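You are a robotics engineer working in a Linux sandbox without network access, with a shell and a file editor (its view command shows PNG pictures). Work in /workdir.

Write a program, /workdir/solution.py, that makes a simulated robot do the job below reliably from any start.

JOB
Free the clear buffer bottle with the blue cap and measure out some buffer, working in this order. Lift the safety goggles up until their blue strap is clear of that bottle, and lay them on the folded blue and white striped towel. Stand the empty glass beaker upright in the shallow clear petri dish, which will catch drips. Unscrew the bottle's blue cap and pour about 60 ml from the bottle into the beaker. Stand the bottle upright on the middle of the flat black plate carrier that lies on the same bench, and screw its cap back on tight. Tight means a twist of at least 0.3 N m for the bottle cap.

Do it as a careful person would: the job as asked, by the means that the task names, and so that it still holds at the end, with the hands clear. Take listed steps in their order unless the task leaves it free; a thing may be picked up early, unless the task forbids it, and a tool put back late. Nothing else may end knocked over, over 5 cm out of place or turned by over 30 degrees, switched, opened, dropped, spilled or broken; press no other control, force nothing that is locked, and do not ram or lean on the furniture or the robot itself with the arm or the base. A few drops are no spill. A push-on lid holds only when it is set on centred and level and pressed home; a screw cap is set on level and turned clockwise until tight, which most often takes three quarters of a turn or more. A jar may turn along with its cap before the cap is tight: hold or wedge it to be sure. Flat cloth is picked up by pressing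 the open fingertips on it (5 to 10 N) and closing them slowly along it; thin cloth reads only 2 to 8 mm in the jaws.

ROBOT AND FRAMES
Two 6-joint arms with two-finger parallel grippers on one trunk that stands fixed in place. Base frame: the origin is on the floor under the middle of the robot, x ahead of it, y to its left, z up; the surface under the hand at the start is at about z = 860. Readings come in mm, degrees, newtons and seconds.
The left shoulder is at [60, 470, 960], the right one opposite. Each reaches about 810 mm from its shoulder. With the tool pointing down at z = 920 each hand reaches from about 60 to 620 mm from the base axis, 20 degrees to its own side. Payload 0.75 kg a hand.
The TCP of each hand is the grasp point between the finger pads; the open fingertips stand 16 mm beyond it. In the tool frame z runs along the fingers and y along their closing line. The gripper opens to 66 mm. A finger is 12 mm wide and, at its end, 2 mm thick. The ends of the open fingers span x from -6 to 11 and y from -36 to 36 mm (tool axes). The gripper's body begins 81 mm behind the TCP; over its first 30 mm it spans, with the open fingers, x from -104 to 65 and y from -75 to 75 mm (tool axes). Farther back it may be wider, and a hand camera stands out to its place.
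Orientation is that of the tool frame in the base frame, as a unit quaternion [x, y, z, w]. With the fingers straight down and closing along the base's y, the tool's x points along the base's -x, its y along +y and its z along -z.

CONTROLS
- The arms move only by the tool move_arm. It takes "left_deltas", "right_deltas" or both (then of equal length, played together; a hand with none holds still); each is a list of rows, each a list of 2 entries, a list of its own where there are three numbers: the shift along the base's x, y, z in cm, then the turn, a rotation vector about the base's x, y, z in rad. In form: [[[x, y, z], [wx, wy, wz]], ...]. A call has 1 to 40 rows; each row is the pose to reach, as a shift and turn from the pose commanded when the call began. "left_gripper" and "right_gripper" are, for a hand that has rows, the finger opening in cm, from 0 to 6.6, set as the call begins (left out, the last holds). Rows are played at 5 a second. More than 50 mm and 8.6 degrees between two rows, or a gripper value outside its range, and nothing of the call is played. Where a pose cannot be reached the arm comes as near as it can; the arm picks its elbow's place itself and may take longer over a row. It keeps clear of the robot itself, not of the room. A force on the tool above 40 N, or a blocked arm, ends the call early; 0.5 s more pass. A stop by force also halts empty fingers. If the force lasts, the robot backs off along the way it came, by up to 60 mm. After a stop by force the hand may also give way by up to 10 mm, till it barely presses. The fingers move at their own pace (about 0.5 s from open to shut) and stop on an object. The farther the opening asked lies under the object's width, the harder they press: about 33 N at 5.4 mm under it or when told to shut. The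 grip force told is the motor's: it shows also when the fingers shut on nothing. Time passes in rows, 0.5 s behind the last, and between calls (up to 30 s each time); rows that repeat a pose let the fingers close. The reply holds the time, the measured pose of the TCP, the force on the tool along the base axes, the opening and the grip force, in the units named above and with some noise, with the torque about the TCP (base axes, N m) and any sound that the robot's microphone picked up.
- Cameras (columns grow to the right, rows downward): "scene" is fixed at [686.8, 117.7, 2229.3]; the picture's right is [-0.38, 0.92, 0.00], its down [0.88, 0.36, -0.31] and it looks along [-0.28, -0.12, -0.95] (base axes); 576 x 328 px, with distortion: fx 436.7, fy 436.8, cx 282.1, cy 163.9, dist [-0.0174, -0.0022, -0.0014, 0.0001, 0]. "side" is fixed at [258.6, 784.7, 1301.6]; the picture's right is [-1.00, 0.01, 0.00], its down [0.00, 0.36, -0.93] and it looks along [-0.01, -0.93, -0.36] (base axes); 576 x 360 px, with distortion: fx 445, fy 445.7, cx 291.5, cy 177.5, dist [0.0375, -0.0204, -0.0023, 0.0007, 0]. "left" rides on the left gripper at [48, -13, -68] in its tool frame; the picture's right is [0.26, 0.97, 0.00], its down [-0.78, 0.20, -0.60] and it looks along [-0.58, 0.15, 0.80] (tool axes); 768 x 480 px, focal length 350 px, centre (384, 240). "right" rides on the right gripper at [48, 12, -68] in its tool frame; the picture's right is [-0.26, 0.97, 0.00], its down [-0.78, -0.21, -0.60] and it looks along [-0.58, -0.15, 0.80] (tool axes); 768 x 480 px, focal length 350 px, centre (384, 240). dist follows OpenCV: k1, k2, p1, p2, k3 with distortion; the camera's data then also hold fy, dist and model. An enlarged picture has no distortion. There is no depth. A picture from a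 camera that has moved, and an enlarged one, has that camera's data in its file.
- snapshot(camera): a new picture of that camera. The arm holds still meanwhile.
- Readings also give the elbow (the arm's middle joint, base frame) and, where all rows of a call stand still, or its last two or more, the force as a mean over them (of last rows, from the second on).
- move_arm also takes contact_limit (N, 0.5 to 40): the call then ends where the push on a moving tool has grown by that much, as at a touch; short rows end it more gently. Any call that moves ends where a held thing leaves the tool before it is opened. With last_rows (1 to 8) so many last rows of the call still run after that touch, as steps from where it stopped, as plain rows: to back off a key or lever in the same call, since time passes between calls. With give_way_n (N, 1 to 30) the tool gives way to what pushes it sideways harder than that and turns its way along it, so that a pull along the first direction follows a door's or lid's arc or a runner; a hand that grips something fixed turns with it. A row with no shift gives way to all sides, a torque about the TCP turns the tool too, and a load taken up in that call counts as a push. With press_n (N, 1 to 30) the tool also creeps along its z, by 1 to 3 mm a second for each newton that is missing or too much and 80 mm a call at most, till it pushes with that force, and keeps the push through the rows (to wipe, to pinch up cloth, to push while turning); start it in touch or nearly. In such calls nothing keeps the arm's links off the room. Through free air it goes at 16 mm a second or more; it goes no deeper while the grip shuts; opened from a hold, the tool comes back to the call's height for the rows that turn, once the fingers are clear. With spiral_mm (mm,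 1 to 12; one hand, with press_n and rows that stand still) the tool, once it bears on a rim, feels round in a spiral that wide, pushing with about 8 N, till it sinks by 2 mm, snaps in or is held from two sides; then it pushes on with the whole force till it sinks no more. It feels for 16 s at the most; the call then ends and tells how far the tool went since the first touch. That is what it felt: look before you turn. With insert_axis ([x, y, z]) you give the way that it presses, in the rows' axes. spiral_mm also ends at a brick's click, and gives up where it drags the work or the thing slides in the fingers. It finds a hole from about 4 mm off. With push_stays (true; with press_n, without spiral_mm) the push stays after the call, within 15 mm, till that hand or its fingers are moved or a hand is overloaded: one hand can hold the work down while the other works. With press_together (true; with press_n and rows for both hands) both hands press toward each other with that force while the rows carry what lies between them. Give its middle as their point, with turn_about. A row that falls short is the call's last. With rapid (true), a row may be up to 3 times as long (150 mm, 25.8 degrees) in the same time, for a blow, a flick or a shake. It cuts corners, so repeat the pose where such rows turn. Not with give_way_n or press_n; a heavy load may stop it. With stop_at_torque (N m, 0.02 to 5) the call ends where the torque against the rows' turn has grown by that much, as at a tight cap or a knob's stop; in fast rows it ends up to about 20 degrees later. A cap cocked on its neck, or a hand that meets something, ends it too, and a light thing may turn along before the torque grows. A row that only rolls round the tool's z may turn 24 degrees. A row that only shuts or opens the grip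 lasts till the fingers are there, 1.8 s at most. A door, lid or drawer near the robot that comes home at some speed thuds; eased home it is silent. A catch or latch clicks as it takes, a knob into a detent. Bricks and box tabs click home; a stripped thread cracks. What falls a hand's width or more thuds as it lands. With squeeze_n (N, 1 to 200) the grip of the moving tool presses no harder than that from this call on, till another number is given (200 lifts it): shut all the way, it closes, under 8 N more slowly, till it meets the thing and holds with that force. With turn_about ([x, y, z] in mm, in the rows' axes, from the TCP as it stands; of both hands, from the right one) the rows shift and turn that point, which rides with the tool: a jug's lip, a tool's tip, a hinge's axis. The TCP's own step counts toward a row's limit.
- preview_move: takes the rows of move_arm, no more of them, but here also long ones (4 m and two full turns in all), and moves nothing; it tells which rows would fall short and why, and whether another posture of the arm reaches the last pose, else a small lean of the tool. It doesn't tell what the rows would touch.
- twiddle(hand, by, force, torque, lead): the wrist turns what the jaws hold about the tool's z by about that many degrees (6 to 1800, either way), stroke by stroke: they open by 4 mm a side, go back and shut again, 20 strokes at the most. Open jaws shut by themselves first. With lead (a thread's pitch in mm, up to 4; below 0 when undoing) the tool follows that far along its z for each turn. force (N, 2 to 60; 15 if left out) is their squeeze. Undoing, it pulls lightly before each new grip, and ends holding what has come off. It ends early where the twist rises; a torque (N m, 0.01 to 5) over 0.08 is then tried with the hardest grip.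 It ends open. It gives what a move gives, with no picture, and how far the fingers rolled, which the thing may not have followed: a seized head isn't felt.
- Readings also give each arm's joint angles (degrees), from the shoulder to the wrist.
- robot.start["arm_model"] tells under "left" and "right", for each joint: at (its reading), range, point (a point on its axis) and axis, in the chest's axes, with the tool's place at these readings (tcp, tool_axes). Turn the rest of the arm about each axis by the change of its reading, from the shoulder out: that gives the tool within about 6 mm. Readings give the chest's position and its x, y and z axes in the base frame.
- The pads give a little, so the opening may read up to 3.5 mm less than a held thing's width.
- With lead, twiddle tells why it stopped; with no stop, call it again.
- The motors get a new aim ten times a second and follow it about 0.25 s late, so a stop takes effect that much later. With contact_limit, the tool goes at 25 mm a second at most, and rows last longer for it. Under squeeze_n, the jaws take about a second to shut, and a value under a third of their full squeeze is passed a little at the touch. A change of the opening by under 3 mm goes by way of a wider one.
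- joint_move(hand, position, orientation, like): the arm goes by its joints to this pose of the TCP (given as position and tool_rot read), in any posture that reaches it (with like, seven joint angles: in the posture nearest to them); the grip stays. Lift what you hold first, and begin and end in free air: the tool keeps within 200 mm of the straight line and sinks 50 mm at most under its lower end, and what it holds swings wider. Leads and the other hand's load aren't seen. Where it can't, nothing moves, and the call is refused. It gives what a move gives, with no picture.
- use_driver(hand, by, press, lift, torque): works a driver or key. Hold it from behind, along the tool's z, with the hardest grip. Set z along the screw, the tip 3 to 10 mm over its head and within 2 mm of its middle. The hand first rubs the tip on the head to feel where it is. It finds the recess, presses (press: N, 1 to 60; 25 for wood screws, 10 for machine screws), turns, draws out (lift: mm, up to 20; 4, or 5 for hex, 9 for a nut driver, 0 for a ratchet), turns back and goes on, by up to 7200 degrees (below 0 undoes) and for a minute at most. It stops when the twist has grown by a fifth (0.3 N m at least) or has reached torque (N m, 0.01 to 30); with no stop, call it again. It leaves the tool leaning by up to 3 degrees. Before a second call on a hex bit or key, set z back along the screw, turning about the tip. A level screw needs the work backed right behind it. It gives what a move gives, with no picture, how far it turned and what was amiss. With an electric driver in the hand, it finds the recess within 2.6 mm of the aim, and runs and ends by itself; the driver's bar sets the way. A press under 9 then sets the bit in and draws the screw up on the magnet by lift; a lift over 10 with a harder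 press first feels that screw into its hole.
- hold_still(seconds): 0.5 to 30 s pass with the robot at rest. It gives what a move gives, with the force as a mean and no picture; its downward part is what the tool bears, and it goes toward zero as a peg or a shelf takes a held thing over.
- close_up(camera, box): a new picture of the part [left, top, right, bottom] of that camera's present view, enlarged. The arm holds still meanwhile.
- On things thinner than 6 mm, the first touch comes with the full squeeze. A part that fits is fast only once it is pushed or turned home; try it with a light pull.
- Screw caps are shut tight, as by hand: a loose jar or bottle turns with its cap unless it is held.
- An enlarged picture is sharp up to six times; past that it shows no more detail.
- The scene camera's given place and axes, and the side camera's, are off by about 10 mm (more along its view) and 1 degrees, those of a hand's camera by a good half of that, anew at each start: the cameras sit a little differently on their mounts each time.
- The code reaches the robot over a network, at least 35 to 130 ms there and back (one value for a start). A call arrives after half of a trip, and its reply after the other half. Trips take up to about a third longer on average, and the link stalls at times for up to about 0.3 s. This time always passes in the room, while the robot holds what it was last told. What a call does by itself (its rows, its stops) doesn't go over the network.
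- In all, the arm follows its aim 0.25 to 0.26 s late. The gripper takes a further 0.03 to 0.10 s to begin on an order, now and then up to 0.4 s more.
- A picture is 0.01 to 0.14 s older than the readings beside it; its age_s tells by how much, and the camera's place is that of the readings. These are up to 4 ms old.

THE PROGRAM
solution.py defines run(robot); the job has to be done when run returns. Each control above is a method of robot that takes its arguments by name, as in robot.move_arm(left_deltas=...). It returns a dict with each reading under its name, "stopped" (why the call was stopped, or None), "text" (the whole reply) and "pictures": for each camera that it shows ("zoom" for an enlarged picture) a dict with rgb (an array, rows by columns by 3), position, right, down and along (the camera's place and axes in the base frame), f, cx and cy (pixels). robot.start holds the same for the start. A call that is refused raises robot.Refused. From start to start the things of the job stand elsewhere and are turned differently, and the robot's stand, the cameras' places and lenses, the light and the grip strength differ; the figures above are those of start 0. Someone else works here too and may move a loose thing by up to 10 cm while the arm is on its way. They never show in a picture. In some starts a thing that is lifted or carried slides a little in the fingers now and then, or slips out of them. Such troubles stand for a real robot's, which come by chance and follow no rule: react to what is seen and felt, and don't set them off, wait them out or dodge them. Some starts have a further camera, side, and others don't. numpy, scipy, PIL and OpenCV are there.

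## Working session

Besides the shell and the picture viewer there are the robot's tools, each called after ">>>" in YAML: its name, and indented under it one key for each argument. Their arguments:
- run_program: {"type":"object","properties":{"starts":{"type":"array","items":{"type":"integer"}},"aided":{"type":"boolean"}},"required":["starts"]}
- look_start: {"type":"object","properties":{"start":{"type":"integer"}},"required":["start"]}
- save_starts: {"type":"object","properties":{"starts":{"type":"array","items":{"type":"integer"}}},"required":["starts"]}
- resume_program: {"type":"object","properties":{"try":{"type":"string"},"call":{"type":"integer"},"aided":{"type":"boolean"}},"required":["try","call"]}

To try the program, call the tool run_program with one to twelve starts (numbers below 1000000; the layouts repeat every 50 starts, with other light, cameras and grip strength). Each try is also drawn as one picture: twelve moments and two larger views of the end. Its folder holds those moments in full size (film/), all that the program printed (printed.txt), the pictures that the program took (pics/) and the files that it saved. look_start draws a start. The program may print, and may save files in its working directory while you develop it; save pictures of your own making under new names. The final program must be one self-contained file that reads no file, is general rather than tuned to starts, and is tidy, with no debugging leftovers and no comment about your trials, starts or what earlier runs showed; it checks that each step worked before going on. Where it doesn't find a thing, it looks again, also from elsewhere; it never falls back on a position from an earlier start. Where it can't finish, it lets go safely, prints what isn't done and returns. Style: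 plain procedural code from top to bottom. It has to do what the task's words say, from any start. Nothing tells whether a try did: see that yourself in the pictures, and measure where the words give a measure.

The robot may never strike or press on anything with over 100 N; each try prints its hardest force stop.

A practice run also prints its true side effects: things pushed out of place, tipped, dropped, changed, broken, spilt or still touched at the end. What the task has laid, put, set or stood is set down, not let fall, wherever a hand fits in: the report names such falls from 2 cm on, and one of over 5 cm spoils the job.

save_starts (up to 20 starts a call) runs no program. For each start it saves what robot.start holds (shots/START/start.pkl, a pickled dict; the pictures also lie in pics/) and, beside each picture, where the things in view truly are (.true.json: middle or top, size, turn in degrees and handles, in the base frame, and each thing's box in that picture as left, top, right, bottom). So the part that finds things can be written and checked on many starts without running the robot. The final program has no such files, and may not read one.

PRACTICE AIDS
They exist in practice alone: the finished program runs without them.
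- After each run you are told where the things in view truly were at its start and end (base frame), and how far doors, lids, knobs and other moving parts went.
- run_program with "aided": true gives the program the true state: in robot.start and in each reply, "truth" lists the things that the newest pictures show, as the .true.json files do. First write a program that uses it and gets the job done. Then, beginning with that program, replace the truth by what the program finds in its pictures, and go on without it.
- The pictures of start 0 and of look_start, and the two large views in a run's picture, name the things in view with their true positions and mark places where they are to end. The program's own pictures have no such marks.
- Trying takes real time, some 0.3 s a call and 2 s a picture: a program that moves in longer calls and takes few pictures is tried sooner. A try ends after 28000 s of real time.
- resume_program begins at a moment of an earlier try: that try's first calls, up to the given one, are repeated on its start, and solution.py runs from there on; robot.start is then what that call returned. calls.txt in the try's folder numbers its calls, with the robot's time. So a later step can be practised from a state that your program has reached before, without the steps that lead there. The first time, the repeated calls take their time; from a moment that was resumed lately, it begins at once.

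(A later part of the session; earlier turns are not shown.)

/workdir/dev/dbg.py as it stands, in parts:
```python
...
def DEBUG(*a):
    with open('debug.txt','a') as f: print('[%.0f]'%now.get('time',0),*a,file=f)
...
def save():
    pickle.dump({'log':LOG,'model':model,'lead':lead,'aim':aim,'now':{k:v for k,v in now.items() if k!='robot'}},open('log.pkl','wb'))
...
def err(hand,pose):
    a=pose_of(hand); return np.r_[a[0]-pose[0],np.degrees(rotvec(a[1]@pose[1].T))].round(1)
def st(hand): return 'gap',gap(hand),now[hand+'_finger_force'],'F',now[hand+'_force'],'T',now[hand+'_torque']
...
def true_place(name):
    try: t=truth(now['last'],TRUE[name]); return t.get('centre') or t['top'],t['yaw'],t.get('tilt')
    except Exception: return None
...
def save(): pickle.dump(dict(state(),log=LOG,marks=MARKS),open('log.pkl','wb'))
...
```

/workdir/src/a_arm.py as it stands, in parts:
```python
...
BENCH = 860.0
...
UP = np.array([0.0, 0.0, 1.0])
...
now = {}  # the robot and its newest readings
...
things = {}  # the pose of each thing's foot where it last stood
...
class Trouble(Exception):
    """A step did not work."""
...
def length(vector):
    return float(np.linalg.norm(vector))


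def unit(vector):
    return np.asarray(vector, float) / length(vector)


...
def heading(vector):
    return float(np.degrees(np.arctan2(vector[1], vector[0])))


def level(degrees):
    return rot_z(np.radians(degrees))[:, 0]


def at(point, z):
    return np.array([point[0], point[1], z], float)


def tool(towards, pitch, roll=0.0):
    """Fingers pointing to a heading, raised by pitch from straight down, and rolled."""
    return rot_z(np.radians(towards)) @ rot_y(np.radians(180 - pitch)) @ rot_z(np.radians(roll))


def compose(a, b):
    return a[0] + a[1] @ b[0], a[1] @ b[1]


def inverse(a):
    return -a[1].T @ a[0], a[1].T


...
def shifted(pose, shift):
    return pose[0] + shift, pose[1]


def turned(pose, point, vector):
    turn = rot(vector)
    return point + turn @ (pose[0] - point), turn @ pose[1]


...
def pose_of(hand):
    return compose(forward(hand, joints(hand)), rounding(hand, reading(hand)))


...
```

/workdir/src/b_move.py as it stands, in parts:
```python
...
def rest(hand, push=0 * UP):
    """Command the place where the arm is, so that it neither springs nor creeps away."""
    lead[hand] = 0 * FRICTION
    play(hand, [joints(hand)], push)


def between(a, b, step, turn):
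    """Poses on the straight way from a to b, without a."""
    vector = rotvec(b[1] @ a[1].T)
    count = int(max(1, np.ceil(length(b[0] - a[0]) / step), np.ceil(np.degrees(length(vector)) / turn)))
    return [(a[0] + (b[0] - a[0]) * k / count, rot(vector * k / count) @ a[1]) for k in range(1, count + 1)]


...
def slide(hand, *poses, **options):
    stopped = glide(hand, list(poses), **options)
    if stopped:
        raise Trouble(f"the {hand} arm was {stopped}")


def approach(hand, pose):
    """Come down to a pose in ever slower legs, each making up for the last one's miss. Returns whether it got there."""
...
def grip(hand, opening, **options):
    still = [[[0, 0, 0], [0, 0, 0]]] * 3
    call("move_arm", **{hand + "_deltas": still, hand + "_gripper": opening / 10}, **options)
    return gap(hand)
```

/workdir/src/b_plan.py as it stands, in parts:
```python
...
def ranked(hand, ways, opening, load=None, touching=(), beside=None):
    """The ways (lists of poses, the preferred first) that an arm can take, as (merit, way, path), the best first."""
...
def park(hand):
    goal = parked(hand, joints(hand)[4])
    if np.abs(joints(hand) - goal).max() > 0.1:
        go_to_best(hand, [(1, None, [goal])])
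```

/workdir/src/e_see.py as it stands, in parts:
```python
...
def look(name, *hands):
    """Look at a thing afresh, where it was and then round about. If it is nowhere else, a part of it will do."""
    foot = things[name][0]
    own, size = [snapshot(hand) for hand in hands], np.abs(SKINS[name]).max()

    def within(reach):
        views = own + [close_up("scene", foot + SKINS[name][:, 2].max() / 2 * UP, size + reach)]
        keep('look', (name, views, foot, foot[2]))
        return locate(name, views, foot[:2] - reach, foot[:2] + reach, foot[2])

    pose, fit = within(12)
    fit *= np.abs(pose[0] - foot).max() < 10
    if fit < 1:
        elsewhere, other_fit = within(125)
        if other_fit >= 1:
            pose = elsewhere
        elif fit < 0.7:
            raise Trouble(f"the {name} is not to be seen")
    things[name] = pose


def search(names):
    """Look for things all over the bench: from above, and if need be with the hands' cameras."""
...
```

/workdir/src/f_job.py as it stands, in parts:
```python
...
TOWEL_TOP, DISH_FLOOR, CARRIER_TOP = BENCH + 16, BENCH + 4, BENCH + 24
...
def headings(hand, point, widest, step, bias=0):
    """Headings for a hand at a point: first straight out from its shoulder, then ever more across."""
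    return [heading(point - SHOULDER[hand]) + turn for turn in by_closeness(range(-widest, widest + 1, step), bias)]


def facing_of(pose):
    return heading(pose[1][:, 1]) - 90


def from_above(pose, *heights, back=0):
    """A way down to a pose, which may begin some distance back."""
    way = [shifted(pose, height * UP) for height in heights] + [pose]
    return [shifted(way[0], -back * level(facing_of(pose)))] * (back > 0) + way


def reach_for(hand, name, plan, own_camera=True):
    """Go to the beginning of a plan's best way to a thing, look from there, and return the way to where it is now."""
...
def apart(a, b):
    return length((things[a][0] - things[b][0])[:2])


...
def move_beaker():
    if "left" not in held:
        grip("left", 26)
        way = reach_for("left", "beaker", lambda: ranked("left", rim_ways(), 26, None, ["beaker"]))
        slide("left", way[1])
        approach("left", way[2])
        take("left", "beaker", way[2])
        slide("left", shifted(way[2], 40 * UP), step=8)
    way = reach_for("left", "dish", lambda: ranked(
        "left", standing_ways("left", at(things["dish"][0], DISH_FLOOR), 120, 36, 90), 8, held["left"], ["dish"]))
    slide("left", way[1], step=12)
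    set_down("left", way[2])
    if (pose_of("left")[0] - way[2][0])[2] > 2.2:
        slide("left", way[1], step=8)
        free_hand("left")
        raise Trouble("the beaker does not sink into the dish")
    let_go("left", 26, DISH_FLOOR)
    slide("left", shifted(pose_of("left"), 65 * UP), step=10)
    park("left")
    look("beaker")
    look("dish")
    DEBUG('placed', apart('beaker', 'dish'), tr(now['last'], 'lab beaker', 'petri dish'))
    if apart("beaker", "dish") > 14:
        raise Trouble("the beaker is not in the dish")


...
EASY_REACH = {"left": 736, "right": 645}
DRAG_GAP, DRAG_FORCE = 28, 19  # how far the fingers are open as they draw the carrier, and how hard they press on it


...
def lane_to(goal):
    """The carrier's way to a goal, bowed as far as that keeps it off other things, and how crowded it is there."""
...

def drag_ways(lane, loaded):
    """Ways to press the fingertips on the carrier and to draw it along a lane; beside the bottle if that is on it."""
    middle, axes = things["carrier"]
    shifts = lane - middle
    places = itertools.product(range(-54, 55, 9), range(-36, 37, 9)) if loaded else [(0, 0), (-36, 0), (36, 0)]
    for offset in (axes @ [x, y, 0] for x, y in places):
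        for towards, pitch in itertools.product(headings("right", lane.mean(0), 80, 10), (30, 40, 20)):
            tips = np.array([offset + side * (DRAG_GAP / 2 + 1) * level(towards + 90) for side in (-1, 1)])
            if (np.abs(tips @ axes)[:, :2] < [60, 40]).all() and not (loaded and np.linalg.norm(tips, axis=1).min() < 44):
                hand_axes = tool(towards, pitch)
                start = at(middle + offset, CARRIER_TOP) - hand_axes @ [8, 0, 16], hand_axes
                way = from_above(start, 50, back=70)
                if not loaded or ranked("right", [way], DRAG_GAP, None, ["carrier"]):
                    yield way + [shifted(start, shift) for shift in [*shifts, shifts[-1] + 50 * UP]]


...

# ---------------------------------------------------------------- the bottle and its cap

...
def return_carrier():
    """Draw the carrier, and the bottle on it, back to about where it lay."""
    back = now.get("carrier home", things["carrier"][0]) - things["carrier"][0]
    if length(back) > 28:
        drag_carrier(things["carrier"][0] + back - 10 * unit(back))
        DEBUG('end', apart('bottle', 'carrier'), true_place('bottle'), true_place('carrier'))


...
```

View /tmp/m.png

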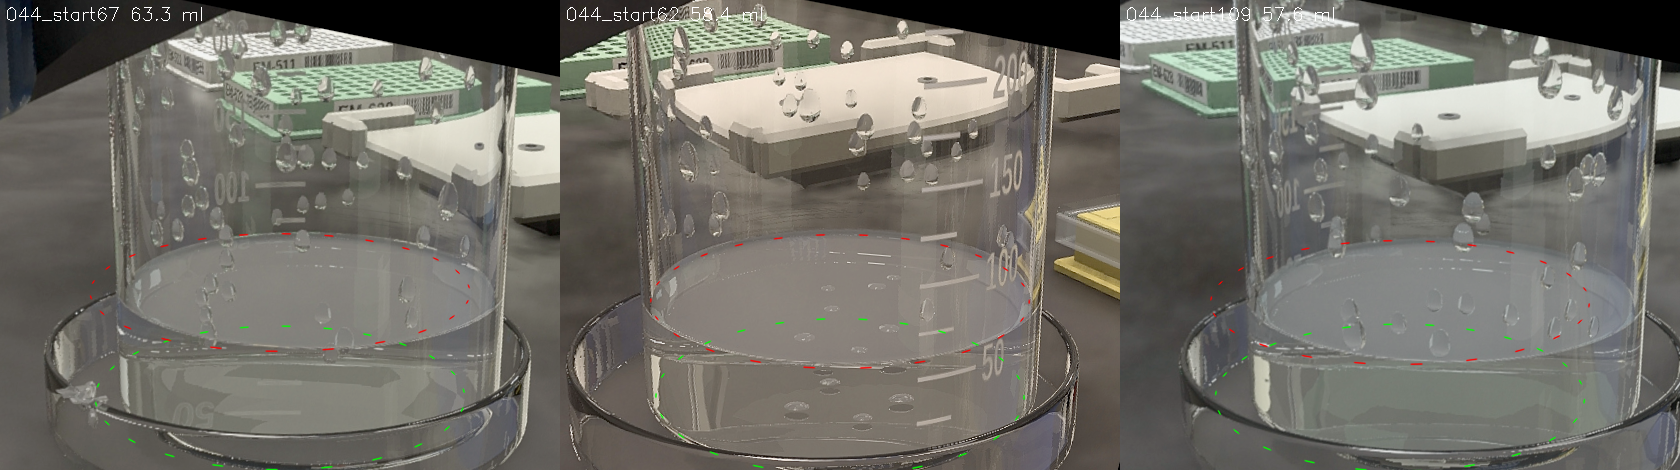

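```bash
cd /workdir; cp -r src old/src_c8b; cat > /tmp/e.py <<'EOF'
from dev.ed import Ed
e=Ed('src/f_job.py')
e.rep('''    park("left")
    look("beaker")
    look("dish")
''','''    look("beaker", "left")
    park("left")
    look("dish")
''')
e.rep('if apart("beaker", "dish") > 14:','if apart("beaker", "dish") > 12:')
e.rep('DRAG_GAP, DRAG_FORCE = 28, 19  # how far the fingers are open as they draw the carrier, and how hard they press on it\n','DRAG_FORCE = 19  # N, with which the fingertips press on the carrier\n')
e.between('def drag_ways(lane, loaded):','# ---------------------------------------------------------------- the bottle and its cap','''def carrier_turn():
    """By how many degrees the carrier has to turn to lie as it did at first."""
    first, present = (heading(pose[1][:, 0]) for pose in (now.get("carrier home", things["carrier"]), things["carrier"]))
    return (first - present + 90) % 180 - 90


def drag_ways(lane, opening, loaded):
    """Ways to press the open fingertips on the carrier and to draw it along a lane; beside the bottle if that is on it."""
    middle, axes = things["carrier"]
    turns = np.radians(np.linspace(0, carrier_turn(), len(lane) + 1)[1:])
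    places = itertools.product(range(-54, 55, 9), range(-36, 37, 9)) if loaded else [(0, 0), (-24, 0), (24, 0)]
    for offset in sorted((axes @ [x, y, 0] for x, y in places), key=lambda offset: offset @ (middle - lane[-1])):
        for towards, pitch in itertools.product(headings("right", lane.mean(0), 80, 10), (30, 40, 20)):
            tips = np.array([offset + side * (opening / 2 + 1) * level(towards + 90) for side in (-1, 1)])
            if (np.abs(tips @ axes)[:, :2] < [60, 40]).all() and not (loaded and np.linalg.norm(tips, axis=1).min() < 44):
                hand_axes = tool(towards, pitch)
                start = at(middle + offset, CARRIER_TOP) - hand_axes @ [8, 0, 16], hand_axes
                way = from_above(start, 50, back=70)
                if not loaded or ranked("right", [way], opening, None, ["carrier"]):
                    legs = [shifted(turned(start, middle, turn * UP), point - middle) for point, turn in zip(lane, turns)]
                    yield way + legs + [shifted(legs[-1], 50 * UP)]


def drag_plan(goal, opening, loaded):
    """The ranked ways to draw the carrier to a goal, and at half their merit those that go half as far."""
    lane, load = lane_to(goal)[0], ("bottle", None) if loaded else None
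    entries = [(merit * legs / 6, way, path) for legs in (6, 3)
               for merit, way, path in ranked("right", drag_ways(lane[:legs], opening, loaded), opening, load, ["carrier"])]
    return sorted(entries, key=lambda entry: -entry[0])


def drag_carrier(goal):
    """Draw the carrier to a goal; if there is room, with the fingers wide apart, which keeps it from turning."""
    loaded = apart("bottle", "carrier") < 40
    for _ in range(5):
        if length((things["carrier"][0] - goal)[:2]) < 14 and abs(carrier_turn()) < 15:
            return
        opening = 66 if any(merit > 0.15 for merit, _, _ in drag_plan(goal, 66, loaded)) else 30
        grip("right", opening)
        way = reach_for("right", "carrier", lambda: drag_plan(goal, opening, loaded), own_camera=False)
        now.setdefault("carrier home", things["carrier"])
        slide("right", *way[:2])
        approach("right", shifted(way[2], 3 * UP))
        for part in (0.3, 0.65, 1):
            slide("right", way[2], push=-part * DRAG_FORCE * UP)
        DEBUG('pressed', err('right', way[2]), st('right')[4], true_place('carrier'), round(facing_of(way[2])), round(np.degrees(np.arccos(-way[2][1][2, 2]))), way[2][0] - things['carrier'][0], len(way) - 4, opening, carrier_turn())
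        for before, pose in zip(way[2:], way[3:-1]):
            slide("right", pose, step=5, turn=2, push=4 * unit(pose[0] - before[0]) - DRAG_FORCE * UP)
            DEBUG('  leg', err('right', pose), st('right')[4], true_place('carrier'))
        rest("right")
        slide("right", shifted(pose_of("right"), 50 * UP), step=10)
        park("right")
        for name in ("bottle", "carrier")[not loaded:]:
            things[name] = compose(compose(way[-2], inverse(way[2])), things[name])
            things[name] = at(things[name][0], CARRIER_TOP if name == "bottle" else BENCH), things[name][1]
            look(name)
    raise Trouble("the carrier does not follow the fingers")


''')
e.between('    back = now.get("carrier home"','        DEBUG(\'end\'','''    back = now.get("carrier home", things["carrier"])[0] - things["carrier"][0]
    if length(back) > 28 or abs(carrier_turn()) > 15:
        drag_carrier(things["carrier"][0] + back * (1 - 10 / max(length(back), 10)))
''')
e.rep('''            things[name] = at(things[name][0], CARRIER_TOP if name == "bottle" else BENCH), things[name][1]
''','')
e.save()
e=Ed('src/e_see.py')
e.rep('''    things[name] = pose


def search''','''    misled_by_dish = name == "beaker" and foot[2] > BENCH and not hands and length(pose[0] - foot) < 25
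    if not misled_by_dish:
        things[name] = pose


def search''')
e.save()
EOF
python3 - < /tmp/e.py; grep -n "on_bench" src/e_see.py
```

```text
145:        on_bench = floor == BENCH
146:        rivals = ("bottle", "dish") if name == "beaker" and on_bench and (high - low).max() > 60 else ()
147:        shape = "rim" if name == "beaker" and not on_bench else bottle_shape() if name == "bottle" else name
```

```bash
cd /workdir && ls && wc -l src/*.py && cat dev/mk.sh && cat dev/dryall.sh && diff -u old/src_c8b/f_job.py src/f_job.py
```

```text
__pycache__
dev
old
pics
runs
shots
solution.py
src
start0
  186 src/a_arm.py
  129 src/b_move.py
  169 src/b_plan.py
  108 src/c_cam.py
  175 src/d_cal.py
  280 src/e_see.py
  837 src/f_job.py
 1884 total
# mk.sh steps [run tag] [extra file]
cd /workdir
if [ -n "$2" ]; then
echo "def run(robot):
    restore(robot,'$2','$3'); guarded($1)" > dev/exp_tmp.py; grep -h "MARK $3" runs/$2/debug.txt
else
echo "def run(robot):
    begin(robot); guarded($1)" > dev/exp_tmp.py
fi
bash dev/build.sh $4 dev/exp_tmp.py; python3 -m pyflakes solution.py 2>/dev/null | grep undefined
cd /workdir; ALL=${ALL:-move_goggles,move_beaker,make_room,open_bottle,pour_buffer,stand_bottle,close_bottle,leave_bottle,return_carrier}
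(timeout 570 python3 -m dev.fake $ALL "list(${1:-range(40)})[::2]" > /tmp/a.txt 2>&1 &  timeout 570 python3 -m dev.fake $ALL "list(${1:-range(40)})[1::2]" > /tmp/b.txt 2>&1; wait); cat /tmp/a.txt /tmp/b.txt | sort -n | sed 's/ e1.0//g; s/ | /|/g; s/|swing//g; s/:[lr] m0*/ /g; s/spot \[0 0\]//; s/ r[2-9][0-9]\/[0-9]//g; s/ e0/ e/g' | cut -c1-250
--- old/src_c8b/f_job.py	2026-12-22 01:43:07.783842405 +0000
+++ src/f_job.py	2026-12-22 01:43:07.823607300 +0000
@@ -215,18 +215,18 @@
         raise Trouble("the beaker does not sink into the dish")
     let_go("left", 26, DISH_FLOOR)
     slide("left", shifted(pose_of("left"), 65 * UP), step=10)
+    look("beaker", "left")
     park("left")
-    look("beaker")
     look("dish")
     DEBUG('placed', apart('beaker', 'dish'), tr(now['last'], 'lab beaker', 'petri dish'))
-    if apart("beaker", "dish") > 14:
+    if apart("beaker", "dish") > 12:
         raise Trouble("the beaker is not in the dish")
 
 
 # ---------------------------------------------------------------- the carrier
 
 EASY_REACH = {"left": 736, "right": 645}
-DRAG_GAP, DRAG_FORCE = 28, 19  # how far the fingers are open as they draw the carrier, and how hard they press on it
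+DRAG_FORCE = 19  # N, with which the fingertips press on the carrier
 
 
 def from_shoulder(hand, point):
@@ -278,54 +278,61 @@
     return min(options, key=lambda option: option[0])[1:]
 
 
-def drag_ways(lane, loaded):
-    """Ways to press the fingertips on the carrier and to draw it along a lane; beside the bottle if that is on it."""
+def carrier_turn():
+    """By how many degrees the carrier has to turn to lie as it did at first."""
+    first, present = (heading(pose[1][:, 0]) for pose in (now.get("carrier home", things["carrier"]), things["carrier"]))
+    return (first - present + 90) % 180 - 90
+
+
+def drag_ways(lane, opening, loaded):
+    """Ways to press the open fingertips on the carrier and to draw it along a lane; beside the bottle if that is on it."""
     middle, axes = things["carrier"]
-    shifts = lane - middle
-    places = itertools.product(range(-54, 55, 9), range(-36, 37, 9)) if loaded else [(0, 0), (-36, 0), (36, 0)]
-    for offset in (axes @ [x, y, 0] for x, y in places):
+    turns = np.radians(np.linspace(0, carrier_turn(), len(lane) + 1)[1:])
+    places = itertools.product(range(-54, 55, 9), range(-36, 37, 9)) if loaded else [(0, 0), (-24, 0), (24, 0)]
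+    for offset in sorted((axes @ [x, y, 0] for x, y in places), key=lambda offset: offset @ (middle - lane[-1])):
         for towards, pitch in itertools.product(headings("right", lane.mean(0), 80, 10), (30, 40, 20)):
-            tips = np.array([offset + side * (DRAG_GAP / 2 + 1) * level(towards + 90) for side in (-1, 1)])
+            tips = np.array([offset + side * (opening / 2 + 1) * level(towards + 90) for side in (-1, 1)])
             if (np.abs(tips @ axes)[:, :2] < [60, 40]).all() and not (loaded and np.linalg.norm(tips, axis=1).min() < 44):
                 hand_axes = tool(towards, pitch)
                 start = at(middle + offset, CARRIER_TOP) - hand_axes @ [8, 0, 16], hand_axes
                 way = from_above(start, 50, back=70)
-                if not loaded or ranked("right", [way], DRAG_GAP, None, ["carrier"]):
-                    yield way + [shifted(start, shift) for shift in [*shifts, shifts[-1] + 50 * UP]]
+                if not loaded or ranked("right", [way], opening, None, ["carrier"]):
+                    legs = [shifted(turned(start, middle, turn * UP), point - middle) for point, turn in zip(lane, turns)]
+                    yield way + legs + [shifted(legs[-1], 50 * UP)]
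 
 
-def drag_plan(goal, loaded):
+def drag_plan(goal, opening, loaded):
     """The ranked ways to draw the carrier to a goal, and at half their merit those that go half as far."""
     lane, load = lane_to(goal)[0], ("bottle", None) if loaded else None
     entries = [(merit * legs / 6, way, path) for legs in (6, 3)
-               for merit, way, path in ranked("right", drag_ways(lane[:legs], loaded), DRAG_GAP, load, ["carrier"])]
+               for merit, way, path in ranked("right", drag_ways(lane[:legs], opening, loaded), opening, load, ["carrier"])]
     return sorted(entries, key=lambda entry: -entry[0])
 
 
 def drag_carrier(goal):
+    """Draw the carrier to a goal; if there is room, with the fingers wide apart, which keeps it from turning."""
     loaded = apart("bottle", "carrier") < 40
     for _ in range(5):
-        if length((things["carrier"][0] - goal)[:2]) < 14:
+        if length((things["carrier"][0] - goal)[:2]) < 14 and abs(carrier_turn()) < 15:
             return
-        grip("right", DRAG_GAP)
-        way = reach_for("right", "carrier", lambda: drag_plan(goal, loaded), own_camera=False)
-        now.setdefault("carrier home", things["carrier"][0])
+        opening = 66 if any(merit > 0.15 for merit, _, _ in drag_plan(goal, 66, loaded)) else 30
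+        grip("right", opening)
+        way = reach_for("right", "carrier", lambda: drag_plan(goal, opening, loaded), own_camera=False)
+        now.setdefault("carrier home", things["carrier"])
         slide("right", *way[:2])
         approach("right", shifted(way[2], 3 * UP))
         for part in (0.3, 0.65, 1):
             slide("right", way[2], push=-part * DRAG_FORCE * UP)
-        DEBUG('pressed', err('right', way[2]), st('right')[4], true_place('carrier'), round(facing_of(way[2])), round(np.degrees(np.arccos(-way[2][1][2, 2]))), way[2][0] - things['carrier'][0], len(way) - 4)
+        DEBUG('pressed', err('right', way[2]), st('right')[4], true_place('carrier'), round(facing_of(way[2])), round(np.degrees(np.arccos(-way[2][1][2, 2]))), way[2][0] - things['carrier'][0], len(way) - 4, opening, carrier_turn())
         for before, pose in zip(way[2:], way[3:-1]):
-            slide("right", pose, step=5, push=4 * unit(pose[0] - before[0]) - DRAG_FORCE * UP)
+            slide("right", pose, step=5, turn=2, push=4 * unit(pose[0] - before[0]) - DRAG_FORCE * UP)
             DEBUG('  leg', err('right', pose), st('right')[4], true_place('carrier'))
         rest("right")
         slide("right", shifted(pose_of("right"), 50 * UP), step=10)
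-        for name in ("bottle", "carrier")[not loaded:]:
-            things[name] = shifted(things[name], way[-2][0] - way[2][0])
         park("right")
-        look("carrier")
-        if loaded:
-            look("bottle")
+        for name in ("bottle", "carrier")[not loaded:]:
+            things[name] = compose(compose(way[-2], inverse(way[2])), things[name])
+            look(name)
     raise Trouble("the carrier does not follow the fingers")
 
 
@@ -754,9 +761,9 @@
 
 def return_carrier():
     """Draw the carrier, and the bottle on it, back to about where it lay."""
-    back = now.get("carrier home", things["carrier"][0]) - things["carrier"][0]
-    if length(back) > 28:
-        drag_carrier(things["carrier"][0] + back - 10 * unit(back))
+    back = now.get("carrier home", things["carrier"])[0] - things["carrier"][0]
+    if length(back) > 28 or abs(carrier_turn()) > 15:
+        drag_carrier(things["carrier"][0] + back * (1 - 10 / max(length(back), 10)))
         DEBUG('end', apart('bottle', 'carrier'), true_place('bottle'), true_place('carrier'))
 
 
```

```bash
cd /workdir && (bash dev/dryall.sh > /tmp/dry.txt 2>&1 &) ; cat src/a_arm.py src/b_move.py src/b_plan.py
```

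```text
import contextlib
import itertools

import cv2
import numpy as np
from scipy import fft
from scipy.ndimage import maximum_filter1d
from scipy.spatial.distance import cdist
from scipy.spatial.transform import Rotation

# Lengths are in mm, in the base frame. A pose is a pair (position, rotation matrix).
BENCH = 860.0
WORKSPACE = np.array([[150.0, -620.0], [800.0, 620.0]])
UP = np.array([0.0, 0.0, 1.0])
HANDS = ("left", "right")
SHOULDER = {"left": np.array([60.0, 470.0, 960.0]), "right": np.array([60.0, -470.0, 960.0])}
UPPER_ARM = np.array([60.0, 0.0, 300.0])
FOREARM, HAND_LENGTH = 300.0, 200.0
JOINT_LOW = np.radians([-175, -104, 14, -175, -105, -175])
JOINT_HIGH = np.radians([175, 70, 160, 175, 126, 175])
FRICTION = np.radians([0.2, 1.05, 0.42, 0.15, 0.2, 0.2])  # how far a command leads a moving joint
STIFFNESS = np.array([130, 180, 450, 45, 120, 20]) * 1000.0  # N mm per rad
SAG = np.radians([0, 0.5, 0.6, 0, 0, 0])

now = {}  # the robot and its newest readings
aim = {}  # for each hand, the motor angles last commanded
lead = {}  # how far that command leads the joints for their friction
droop = {}  # and how far beyond that it lies from their true angles in free air
things = {}  # the pose of each thing's foot where it last stood
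held = {}  # for each hand that holds a thing, its name and its pose in the tool frame
model = {}  # the joints' offsets and the true places of shoulders and cameras


class Trouble(Exception):
    """A step did not work."""


# ---------------------------------------------------------------- geometry

def rot(vector):
    return cv2.Rodrigues(np.asarray(vector, float))[0]


def rotvec(matrix):
    return Rotation.from_matrix(matrix).as_rotvec()


def rot_y(angle):
    c, s = np.cos(angle), np.sin(angle)
    return np.array([[c, 0, s], [0, 1, 0], [-s, 0, c]])


def rot_z(angle):
    c, s = np.cos(angle), np.sin(angle)
    return np.array([[c, -s, 0], [s, c, 0], [0, 0, 1]])


def length(vector):
    return float(np.linalg.norm(vector))


def unit(vector):
    return np.asarray(vector, float) / length(vector)


def degrees_between(a, b):
    return float(np.degrees(np.arccos(np.clip((np.sum(a * b) - 1) / 2, -1, 1))))


def heading(vector):
    return float(np.degrees(np.arctan2(vector[1], vector[0])))


def level(degrees):
    return rot_z(np.radians(degrees))[:, 0]


def at(point, z):
    return np.array([point[0], point[1], z], float)


def tool(towards, pitch, roll=0.0):
    """Fingers pointing to a heading, raised by pitch from straight down, and rolled."""
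    return rot_z(np.radians(towards)) @ rot_y(np.radians(180 - pitch)) @ rot_z(np.radians(roll))


def compose(a, b):
    return a[0] + a[1] @ b[0], a[1] @ b[1]


def inverse(a):
    return -a[1].T @ a[0], a[1].T


def place(pose, points):
    return np.asarray(points, float) @ pose[1].T + pose[0]


def shifted(pose, shift):
    return pose[0] + shift, pose[1]


def turned(pose, point, vector):
    turn = rot(vector)
    return point + turn @ (pose[0] - point), turn @ pose[1]


# ---------------------------------------------------------------- kinematics

def links(shoulder, q):
    """The elbow, the wrist and the tool's pose."""
    upper = shoulder[1] @ rot_z(q[0]) @ rot_y(q[1])
    elbow = shoulder[0] + upper @ UPPER_ARM
    fore = upper @ rot_y(q[2])
    wrist = elbow + fore[:, 2] * FOREARM
    axes = fore @ rot_z(q[3]) @ rot_y(q[4]) @ rot_z(q[5])
    return elbow, wrist, (wrist + axes[:, 2] * HAND_LENGTH, axes)


def forward(hand, q):
    return links(model[hand, "shoulder"], q)[2]


def as_told(hand, motor):
    """The pose that the robot itself reckons from motor angles."""
    return links((SHOULDER[hand], np.eye(3)), motor)[2]


def postures(hand, pose):
    """The elbow-up joint angles that reach a pose."""
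    position, axes = compose(inverse(model[hand, "shoulder"]), pose)
    wrist = position - axes[:, 2] * HAND_LENGTH
    upper, crook = length(UPPER_ARM), np.arctan2(UPPER_ARM[0], UPPER_ARM[2])
    cosine = (wrist @ wrist - upper ** 2 - FOREARM ** 2) / (2 * upper * FOREARM)
    if abs(cosine) > 1:
        return []
    bend = np.arccos(cosine)
    lean = np.arctan2(np.hypot(*wrist[:2]), wrist[2])
    lean -= np.arctan2(FOREARM * np.sin(bend), upper + FOREARM * cosine)
    swing = np.arctan2(wrist[1], wrist[0])
    m = (rot_z(swing) @ rot_y(lean + bend)).T @ axes
    found = [np.array([swing, lean - crook, bend + crook, np.arctan2(s * m[1, 2], s * m[0, 2]),
                       s * np.arccos(np.clip(m[2, 2], -1, 1)), np.arctan2(s * m[2, 1], -s * m[2, 0])])
             for s in (1, -1)]
    return [q for q in found if joint_room(hand, q) > 0]


def joint_room(hand, q):
    """Degrees left to the nearest joint end."""
    motor = q - model[hand, "offset"]
    return float(np.degrees(min((motor - JOINT_LOW).min(), (JOINT_HIGH - motor).min())))


def nearest_posture(hand, pose, q):
    return min(postures(hand, pose), key=lambda other: np.abs(other - q).sum(), default=None)


def motor_signs(hand):
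    side = -1 if hand == "left" else 1
    return np.array([side, 1, 1, side, 1, side])


def motor_angles(hand):
    return np.radians(np.delete(now[hand + "_joint angles"], 2)) * motor_signs(hand)


def joints(hand):
    return motor_angles(hand) + model[hand, "offset"]


def reading(hand):
    return np.array(now[hand + "_position"]), Rotation.from_quat(now[hand + "_tool_rot"]).as_matrix()


def rounding(hand, pose):
    """A pose of the robot's telling, relative to the one that its rounded joint angles give."""
    return compose(inverse(as_told(hand, motor_angles(hand))), pose)


def pose_of(hand):
    return compose(forward(hand, joints(hand)), rounding(hand, reading(hand)))


def gap(hand):
    return now[hand + "_finger_gap"]



# ---------------------------------------------------------------- motion

def call(control, **arguments):
    reply = getattr(now["robot"], control)(**arguments)
    now.update({key: value for key, value in reply.items() if key.startswith(HANDS) or key == "time"})
    return reply


def set_aim(hand, motor):
    """Take note of a command that the robot has set by itself."""
    aim[hand], droop[hand] = motor, -SAG - model[hand, "offset"]
    lead[hand] = np.clip(motor - joints(hand) - droop[hand], -FRICTION, FRICTION)


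def swing(hand, q):
    """Let the robot go to a posture by its joints."""
    motor = q - model[hand, "offset"]
    position, axes = as_told(hand, motor)
    call("joint_move", hand=hand, position=position.tolist(), orientation=Rotation.from_matrix(axes).as_quat().tolist(),
         like=np.insert(np.degrees(motor * motor_signs(hand)), 2, 0).tolist())
    set_aim(hand, motor)


def give(hand, q, force):
    """How far the soft joints must be commanded beyond a posture for the tool to push with a force."""
    here = forward(hand, q)[0]
    return np.array([(forward(hand, q + step)[0] - here) @ force for step in 1e-4 * np.eye(6)]) / 1e-4 / STIFFNESS


def command(hand, motors, **options):
    """Play motor angles as rows. Returns why the arm stopped early, or None."""
    poses = [as_told(hand, aim[hand])]
    for motor in motors:
        poses += between(poses[-1], as_told(hand, motor), 48, 8.3)
    poses.append(poses[-1])
    for first in range(0, len(poses) - 1, 40):
        origin = poses[first]
        rows = [[((pose[0] - origin[0]) / 10).tolist(), rotvec(pose[1] @ origin[1].T).tolist()]
                for pose in poses[first + 1:first + 41]]
        stopped = call("move_arm", **{hand + "_deltas": rows}, **options)["stopped"]
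        if stopped:
            set_aim(hand, motor_angles(hand) - SAG)
            return stopped
    aim[hand] = motors[-1]
    return None


def play(hand, path, push=None, **options):
    """Run through true joint angles: in free air, or in touch while pushing with a force. Returns why it stopped."""
    start, motors = joints(hand), []
    for before, q in zip([start] + path, path):
        lead[hand] = np.clip(lead[hand] + 12 * (q - before), -FRICTION, FRICTION)
        motors.append(q + droop[hand] + lead[hand] + (0 if push is None else give(hand, q, push)))
    stopped = command(hand, motors, **options)
    if push is None and not stopped:
        stuck = np.abs(joints(hand) - start) < np.radians(0.15)
        lead[hand] = np.clip(lead[hand] + stuck * (path[-1] - joints(hand)), -FRICTION, FRICTION)
        droop[hand] = aim[hand] - joints(hand) - lead[hand]
    return stopped


def rest(hand, push=0 * UP):
    """Command the place where the arm is, so that it neither springs nor creeps away."""
    lead[hand] = 0 * FRICTION
    play(hand, [joints(hand)], push)


def between(a, b, step, turn):
    """Poses on the straight way from a to b, without a."""
    vector = rotvec(b[1] @ a[1].T)
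    count = int(max(1, np.ceil(length(b[0] - a[0]) / step), np.ceil(np.degrees(length(vector)) / turn)))
    return [(a[0] + (b[0] - a[0]) * k / count, rot(vector * k / count) @ a[1]) for k in range(1, count + 1)]


def track(hand, poses, q, step, turn):
    """Joint angles that go straight from q through poses without a jump, or None."""
    path = []
    for a, b in zip([forward(hand, q)] + poses, poses):
        for pose in between(a, b, step, turn):
            following = nearest_posture(hand, pose, q)
            if following is None or np.abs(following - q).max() > 0.6:
                return None
            q = following
            path.append(q)
    return path


def joint_line(hand, a, b, step=36.0, turn=7.0):
    """Joint angles on the even way from a to b, without a, close enough to be rows."""
    poses = [forward(hand, a + (b - a) * k / 6) for k in range(7)]
    longest = max(max(length(p[0] - n[0]) / step, degrees_between(p[1], n[1]) / turn)
                  for p, n in zip(poses, poses[1:]))
    count = int(max(1, np.ceil(6 * longest), np.ceil(np.degrees(np.abs(b - a).max()) / (1.5 * turn))))
    return [a + (b - a) * k / count for k in range(1, count + 1)]


def glide(hand, poses, step=15.0, turn=4.0, **options):
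    """Move straight through true poses. Returns why the arm stopped early, or None."""
    path = track(hand, poses, joints(hand), step, turn)
    if path is None:
        raise Trouble(f"the {hand} arm cannot follow a straight way")
    return play(hand, path, **options)


def slide(hand, *poses, **options):
    stopped = glide(hand, list(poses), **options)
    if stopped:
        raise Trouble(f"the {hand} arm was {stopped}")


def approach(hand, pose):
    """Come down to a pose in ever slower legs, each making up for the last one's miss. Returns whether it got there."""
    for height, step in ((22, 12), (8, 5), (0, 3)):
        if (pose_of(hand)[0] - pose[0])[2] > height + 4 or height == 0:
            in_free_air = droop[hand]
            slide(hand, shifted(pose, height * UP), step=step)
            if (pose_of(hand)[0] - pose[0])[2] > height + 9:
                droop[hand] = in_free_air
                rest(hand)
                return False
    return True


def grip(hand, opening, **options):
    still = [[[0, 0, 0], [0, 0, 0]]] * 3
    call("move_arm", **{hand + "_deltas": still, hand + "_gripper": opening / 10}, **options)
    return gap(hand)


# ---------------------------------------------------------------- keeping clear

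# Balls (x, y, z, radius) in the tool frame: of a finger, with y outward from the jaw's face, and of the hand.
FINGER_BALLS = np.array([[4, 3, 10, 6], [2, 6, -6, 10], [0, 11, -28, 17], [0, 16, -55, 22]], float)
FINGERS = 2 * len(FINGER_BALLS)
HAND_BALLS = np.array([[0, y, -92, 24] for y in (-55, -20, 20, 55)] + [
    [48, 0, -82, 20], [-80, 0, -105, 27], [-80, 0, -130, 27], [-40, 0, -105, 22], [0, 0, -125, 36], [0, 0, -165, 32]])
# Upright posts (x, y, radius, height) that make up each thing.
POSTS = {
    "bottle": [(0, 0, 32, 110), (0, 0, 22, 152)],
    "cap": [(0, 0, 21, 16)],
    "beaker": [(0, 0, 37, 96)],
    "dish": [(0, 0, 44, 14)],
    "towel": [(0, 0, 80, 17)] + [(x, y, 18, 17) for x in (-63, 63) for y in (-63, 63)],
    "carrier": [(x, y, 35, 30) for x in (-48, 4, 56) for y in (-29, 29)],
    "goggles": [(x, side * y, radius, height) for side in (-1, 1) for x, y, radius, height in (
        (-59, 12, 22, 76), (-48, 42, 22, 76), (-26, 66, 8, 58), (-8, 76, 5, 50), (10, 79, 4, 44), (31, 78, 4, 38),
        (49, 69, 4, 32), (64, 54, 4, 26), (72, 34, 4, 22), (77, 12, 4, 20))],
}
# Shifts by which a way through the air may dodge, the least first.
DODGES = sorted(np.array(list(itertools.product((0, -70, -140, 70), (0, -90, 90), (0, 45, 100, 170)))), key=length)


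def other_hand(hand):
    return HANDS[hand == "left"]


def parked(hand, bend=1):
    """A posture out of everything's way, with the wrist bent down (1) or up (-1)."""
    return np.radians([64 if hand == "left" else -64, -26, 96, 0, 110 if bend > 0 else -25, 0])


def arm_balls(hand, q, opening):
    """Rows of (x, y, z, radius): first the fingers', then those of hand and arm."""
    elbow, wrist, pose = links(model[hand, "shoulder"], q)
    local = [finger(FINGER_BALLS[:, :3], side, opening) for side in (-1, 1)] + [HAND_BALLS[:, :3]]
    arm = [np.linspace(wrist, elbow, 8), np.linspace(elbow, SHOULDER[hand], 8)[1:4]]
    radii = np.r_[FINGER_BALLS[:, 3], FINGER_BALLS[:, 3], HAND_BALLS[:, 3], [33] * 11]
    return np.c_[np.vstack([place(pose, np.vstack(local))] + arm), radii]


def ball_gap(a, b):
    return (cdist(a[:, :3], b[:, :3]) - a[:, 3:] - b[:, 3]).min()


def skin(name):
    """Points on a thing's outside, in its own frame."""
    return np.array([at((x, y) + radius * level(angle)[:2], z) for x, y, radius, height in POSTS[name]
                     for angle in np.linspace(0, 360, radius // 3 + 1, endpoint=False)
                     for z in np.linspace(0, height, height // 25 + 2)])


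SKINS = {name: skin(name) for name in POSTS}


def where(name):
    for hand, (load, hold) in held.items():
        if load == name:
            return compose(pose_of(hand), hold)
    return things[name]


def clearance(hand, path, opening, load, touching=(), beside=None):
    """The least distance of an arm on a path, and of its load, from all else; fingers and load may touch some things."""
    balls = np.array([arm_balls(hand, q, opening) for q in path])
    body = balls[:, FINGERS:].reshape(-1, 4)
    balls = balls.reshape(-1, 4)
    if load and load[1]:
        points = np.vstack([place(compose(forward(hand, q), load[1]), SKINS[load[0]]) for q in path])
        balls = np.vstack([balls, np.c_[points, np.zeros(len(points))]])

    def from_post(part, foot, radius, height):
        sideways = np.hypot(part[:, 0] - foot[0], part[:, 1] - foot[1]) - radius
        return (np.maximum(sideways, part[:, 2] - foot[2] - height) - part[:, 3]).min()

    least = [from_post(body if touching else balls, BENCH * UP, np.inf, 0), from_post(balls, SHOULDER[hand], 95, 0),
             (now["back edge"] - balls[:, 0] - balls[:, 3]).min()]
    for name in set(things) - {load and load[0]}:
        pose = where(name)
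        least += [from_post(body if name in touching else balls, place(pose, [x, y, 0]), radius, height)
                  for x, y, radius, height in POSTS[name]]
    other = other_hand(hand)
    others = arm_balls(other, joints(other) if beside is None else beside, gap(other))
    if other in held and held[other][0] not in {load and load[0], *touching}:
        points = place(where(held[other][0]), SKINS[held[other][0]])
        others = np.vstack([others, np.c_[points, np.zeros(len(points))]])
    return min(least + [ball_gap(balls, others)])


def ease(hand, path):
    """From 0 to 1, how far a path stays from the joints' ends, the wrist's dead centre and a straight arm."""
    angles = np.degrees(path)
    return min((min(joint_room(hand, q) for q in path) - 2) / 12, (np.abs(angles[:, 4]).min() - 8) / 12,
               (angles[:, 2].min() - 34) / 28, 1)


def ranked(hand, ways, opening, load=None, touching=(), beside=None):
    """The ways (lists of poses, the preferred first) that an arm can take, as (merit, way, path), the best first."""
    ways, found = list(ways), []
    for number, way in enumerate(ways):
        bend = -1 if hand == "left" and way[0][1][2, 2] > -0.6 else 1
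        for q in postures(hand, way[0]):
            path = q[4] * bend > 0 and track(hand, way, q, 25, 10)
            if path and ease(hand, path) > 0:
                room = min(ease(hand, path), clearance(hand, path, opening, load, touching, beside) / 22)
                if room > 0:
                    found.append((room * (1 - 0.4 * number / len(ways)), way, path))
    return sorted(found, key=lambda entry: -entry[0])


def route(hand, goal):
    """Postures by which the arm gets to a goal posture through free air, or None."""
    start, load = joints(hand), held.get(hand)

    def room(stops):
        path = [q for a, b in zip([start] + stops, stops) for q in joint_line(hand, a, b, 25, 10)]
        if load and load[0] in ("bottle", "beaker"):
            lean = max(np.arccos(min((forward(hand, q)[1] @ load[1][1])[2, 2], 1)) for q in path)
            if lean > np.radians(35):
                return -np.inf
        return clearance(hand, path, gap(hand), load)

    def dodged(q, dodge):
        found = nearest_posture(hand, shifted(forward(hand, q), dodge), q)
        usable = found is not None and np.abs(found - q).max() < 1.2 and found[4] * np.sign(q[4]) > 0.15
        return found if usable else q

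    def detours():
        tucked_start, tucked_goal = (np.r_[q[0], parked(hand, q[4])[1:]] for q in (start, goal))
        yield []
        for dodge in DODGES:
            first, middle, last = (dodged(q, dodge) for q in (start, (start + goal) / 2, goal))
            yield from ([middle], [first], [last], [first, last], [first, tucked_start], [tucked_goal, last])

    enough, best = min(28, 0.9 * clearance(hand, [start, goal], gap(hand), load)), (-np.inf, None)
    for stops in detours():
        best = max(best, (room(stops + [goal]), stops + [goal]), key=lambda entry: entry[0])
        if best[0] >= enough:
            break
    return best[1] if best[0] >= min(5, enough) else None


def go_to(hand, goal):
    """Go to a posture by the joints. Returns whether there is a free way."""
    if goal[4] * joints(hand)[4] < 0:
        if not go_to(hand, parked(hand, -goal[4])):
            return False
        swing(hand, parked(hand, goal[4]))
    stops, step = route(hand, goal), 22 if hand in held else 36
    for stop in stops or []:
        if play(hand, joint_line(hand, joints(hand), stop, step, step / 5)):
            raise Trouble(f"the {hand} arm was stopped on its way")
    return stops is not None


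def go_to_best(hand, entries):
    """Go to the beginning of the best of the ranked ways that can be got to, and return that way."""
    for _, way, path in entries[:8]:
        if go_to(hand, path[0]):
            return way
    raise Trouble(f"the {hand} arm finds no free way")


def park(hand):
    goal = parked(hand, joints(hand)[4])
    if np.abs(joints(hand) - goal).max() > 0.1:
        go_to_best(hand, [(1, None, [goal])])
```

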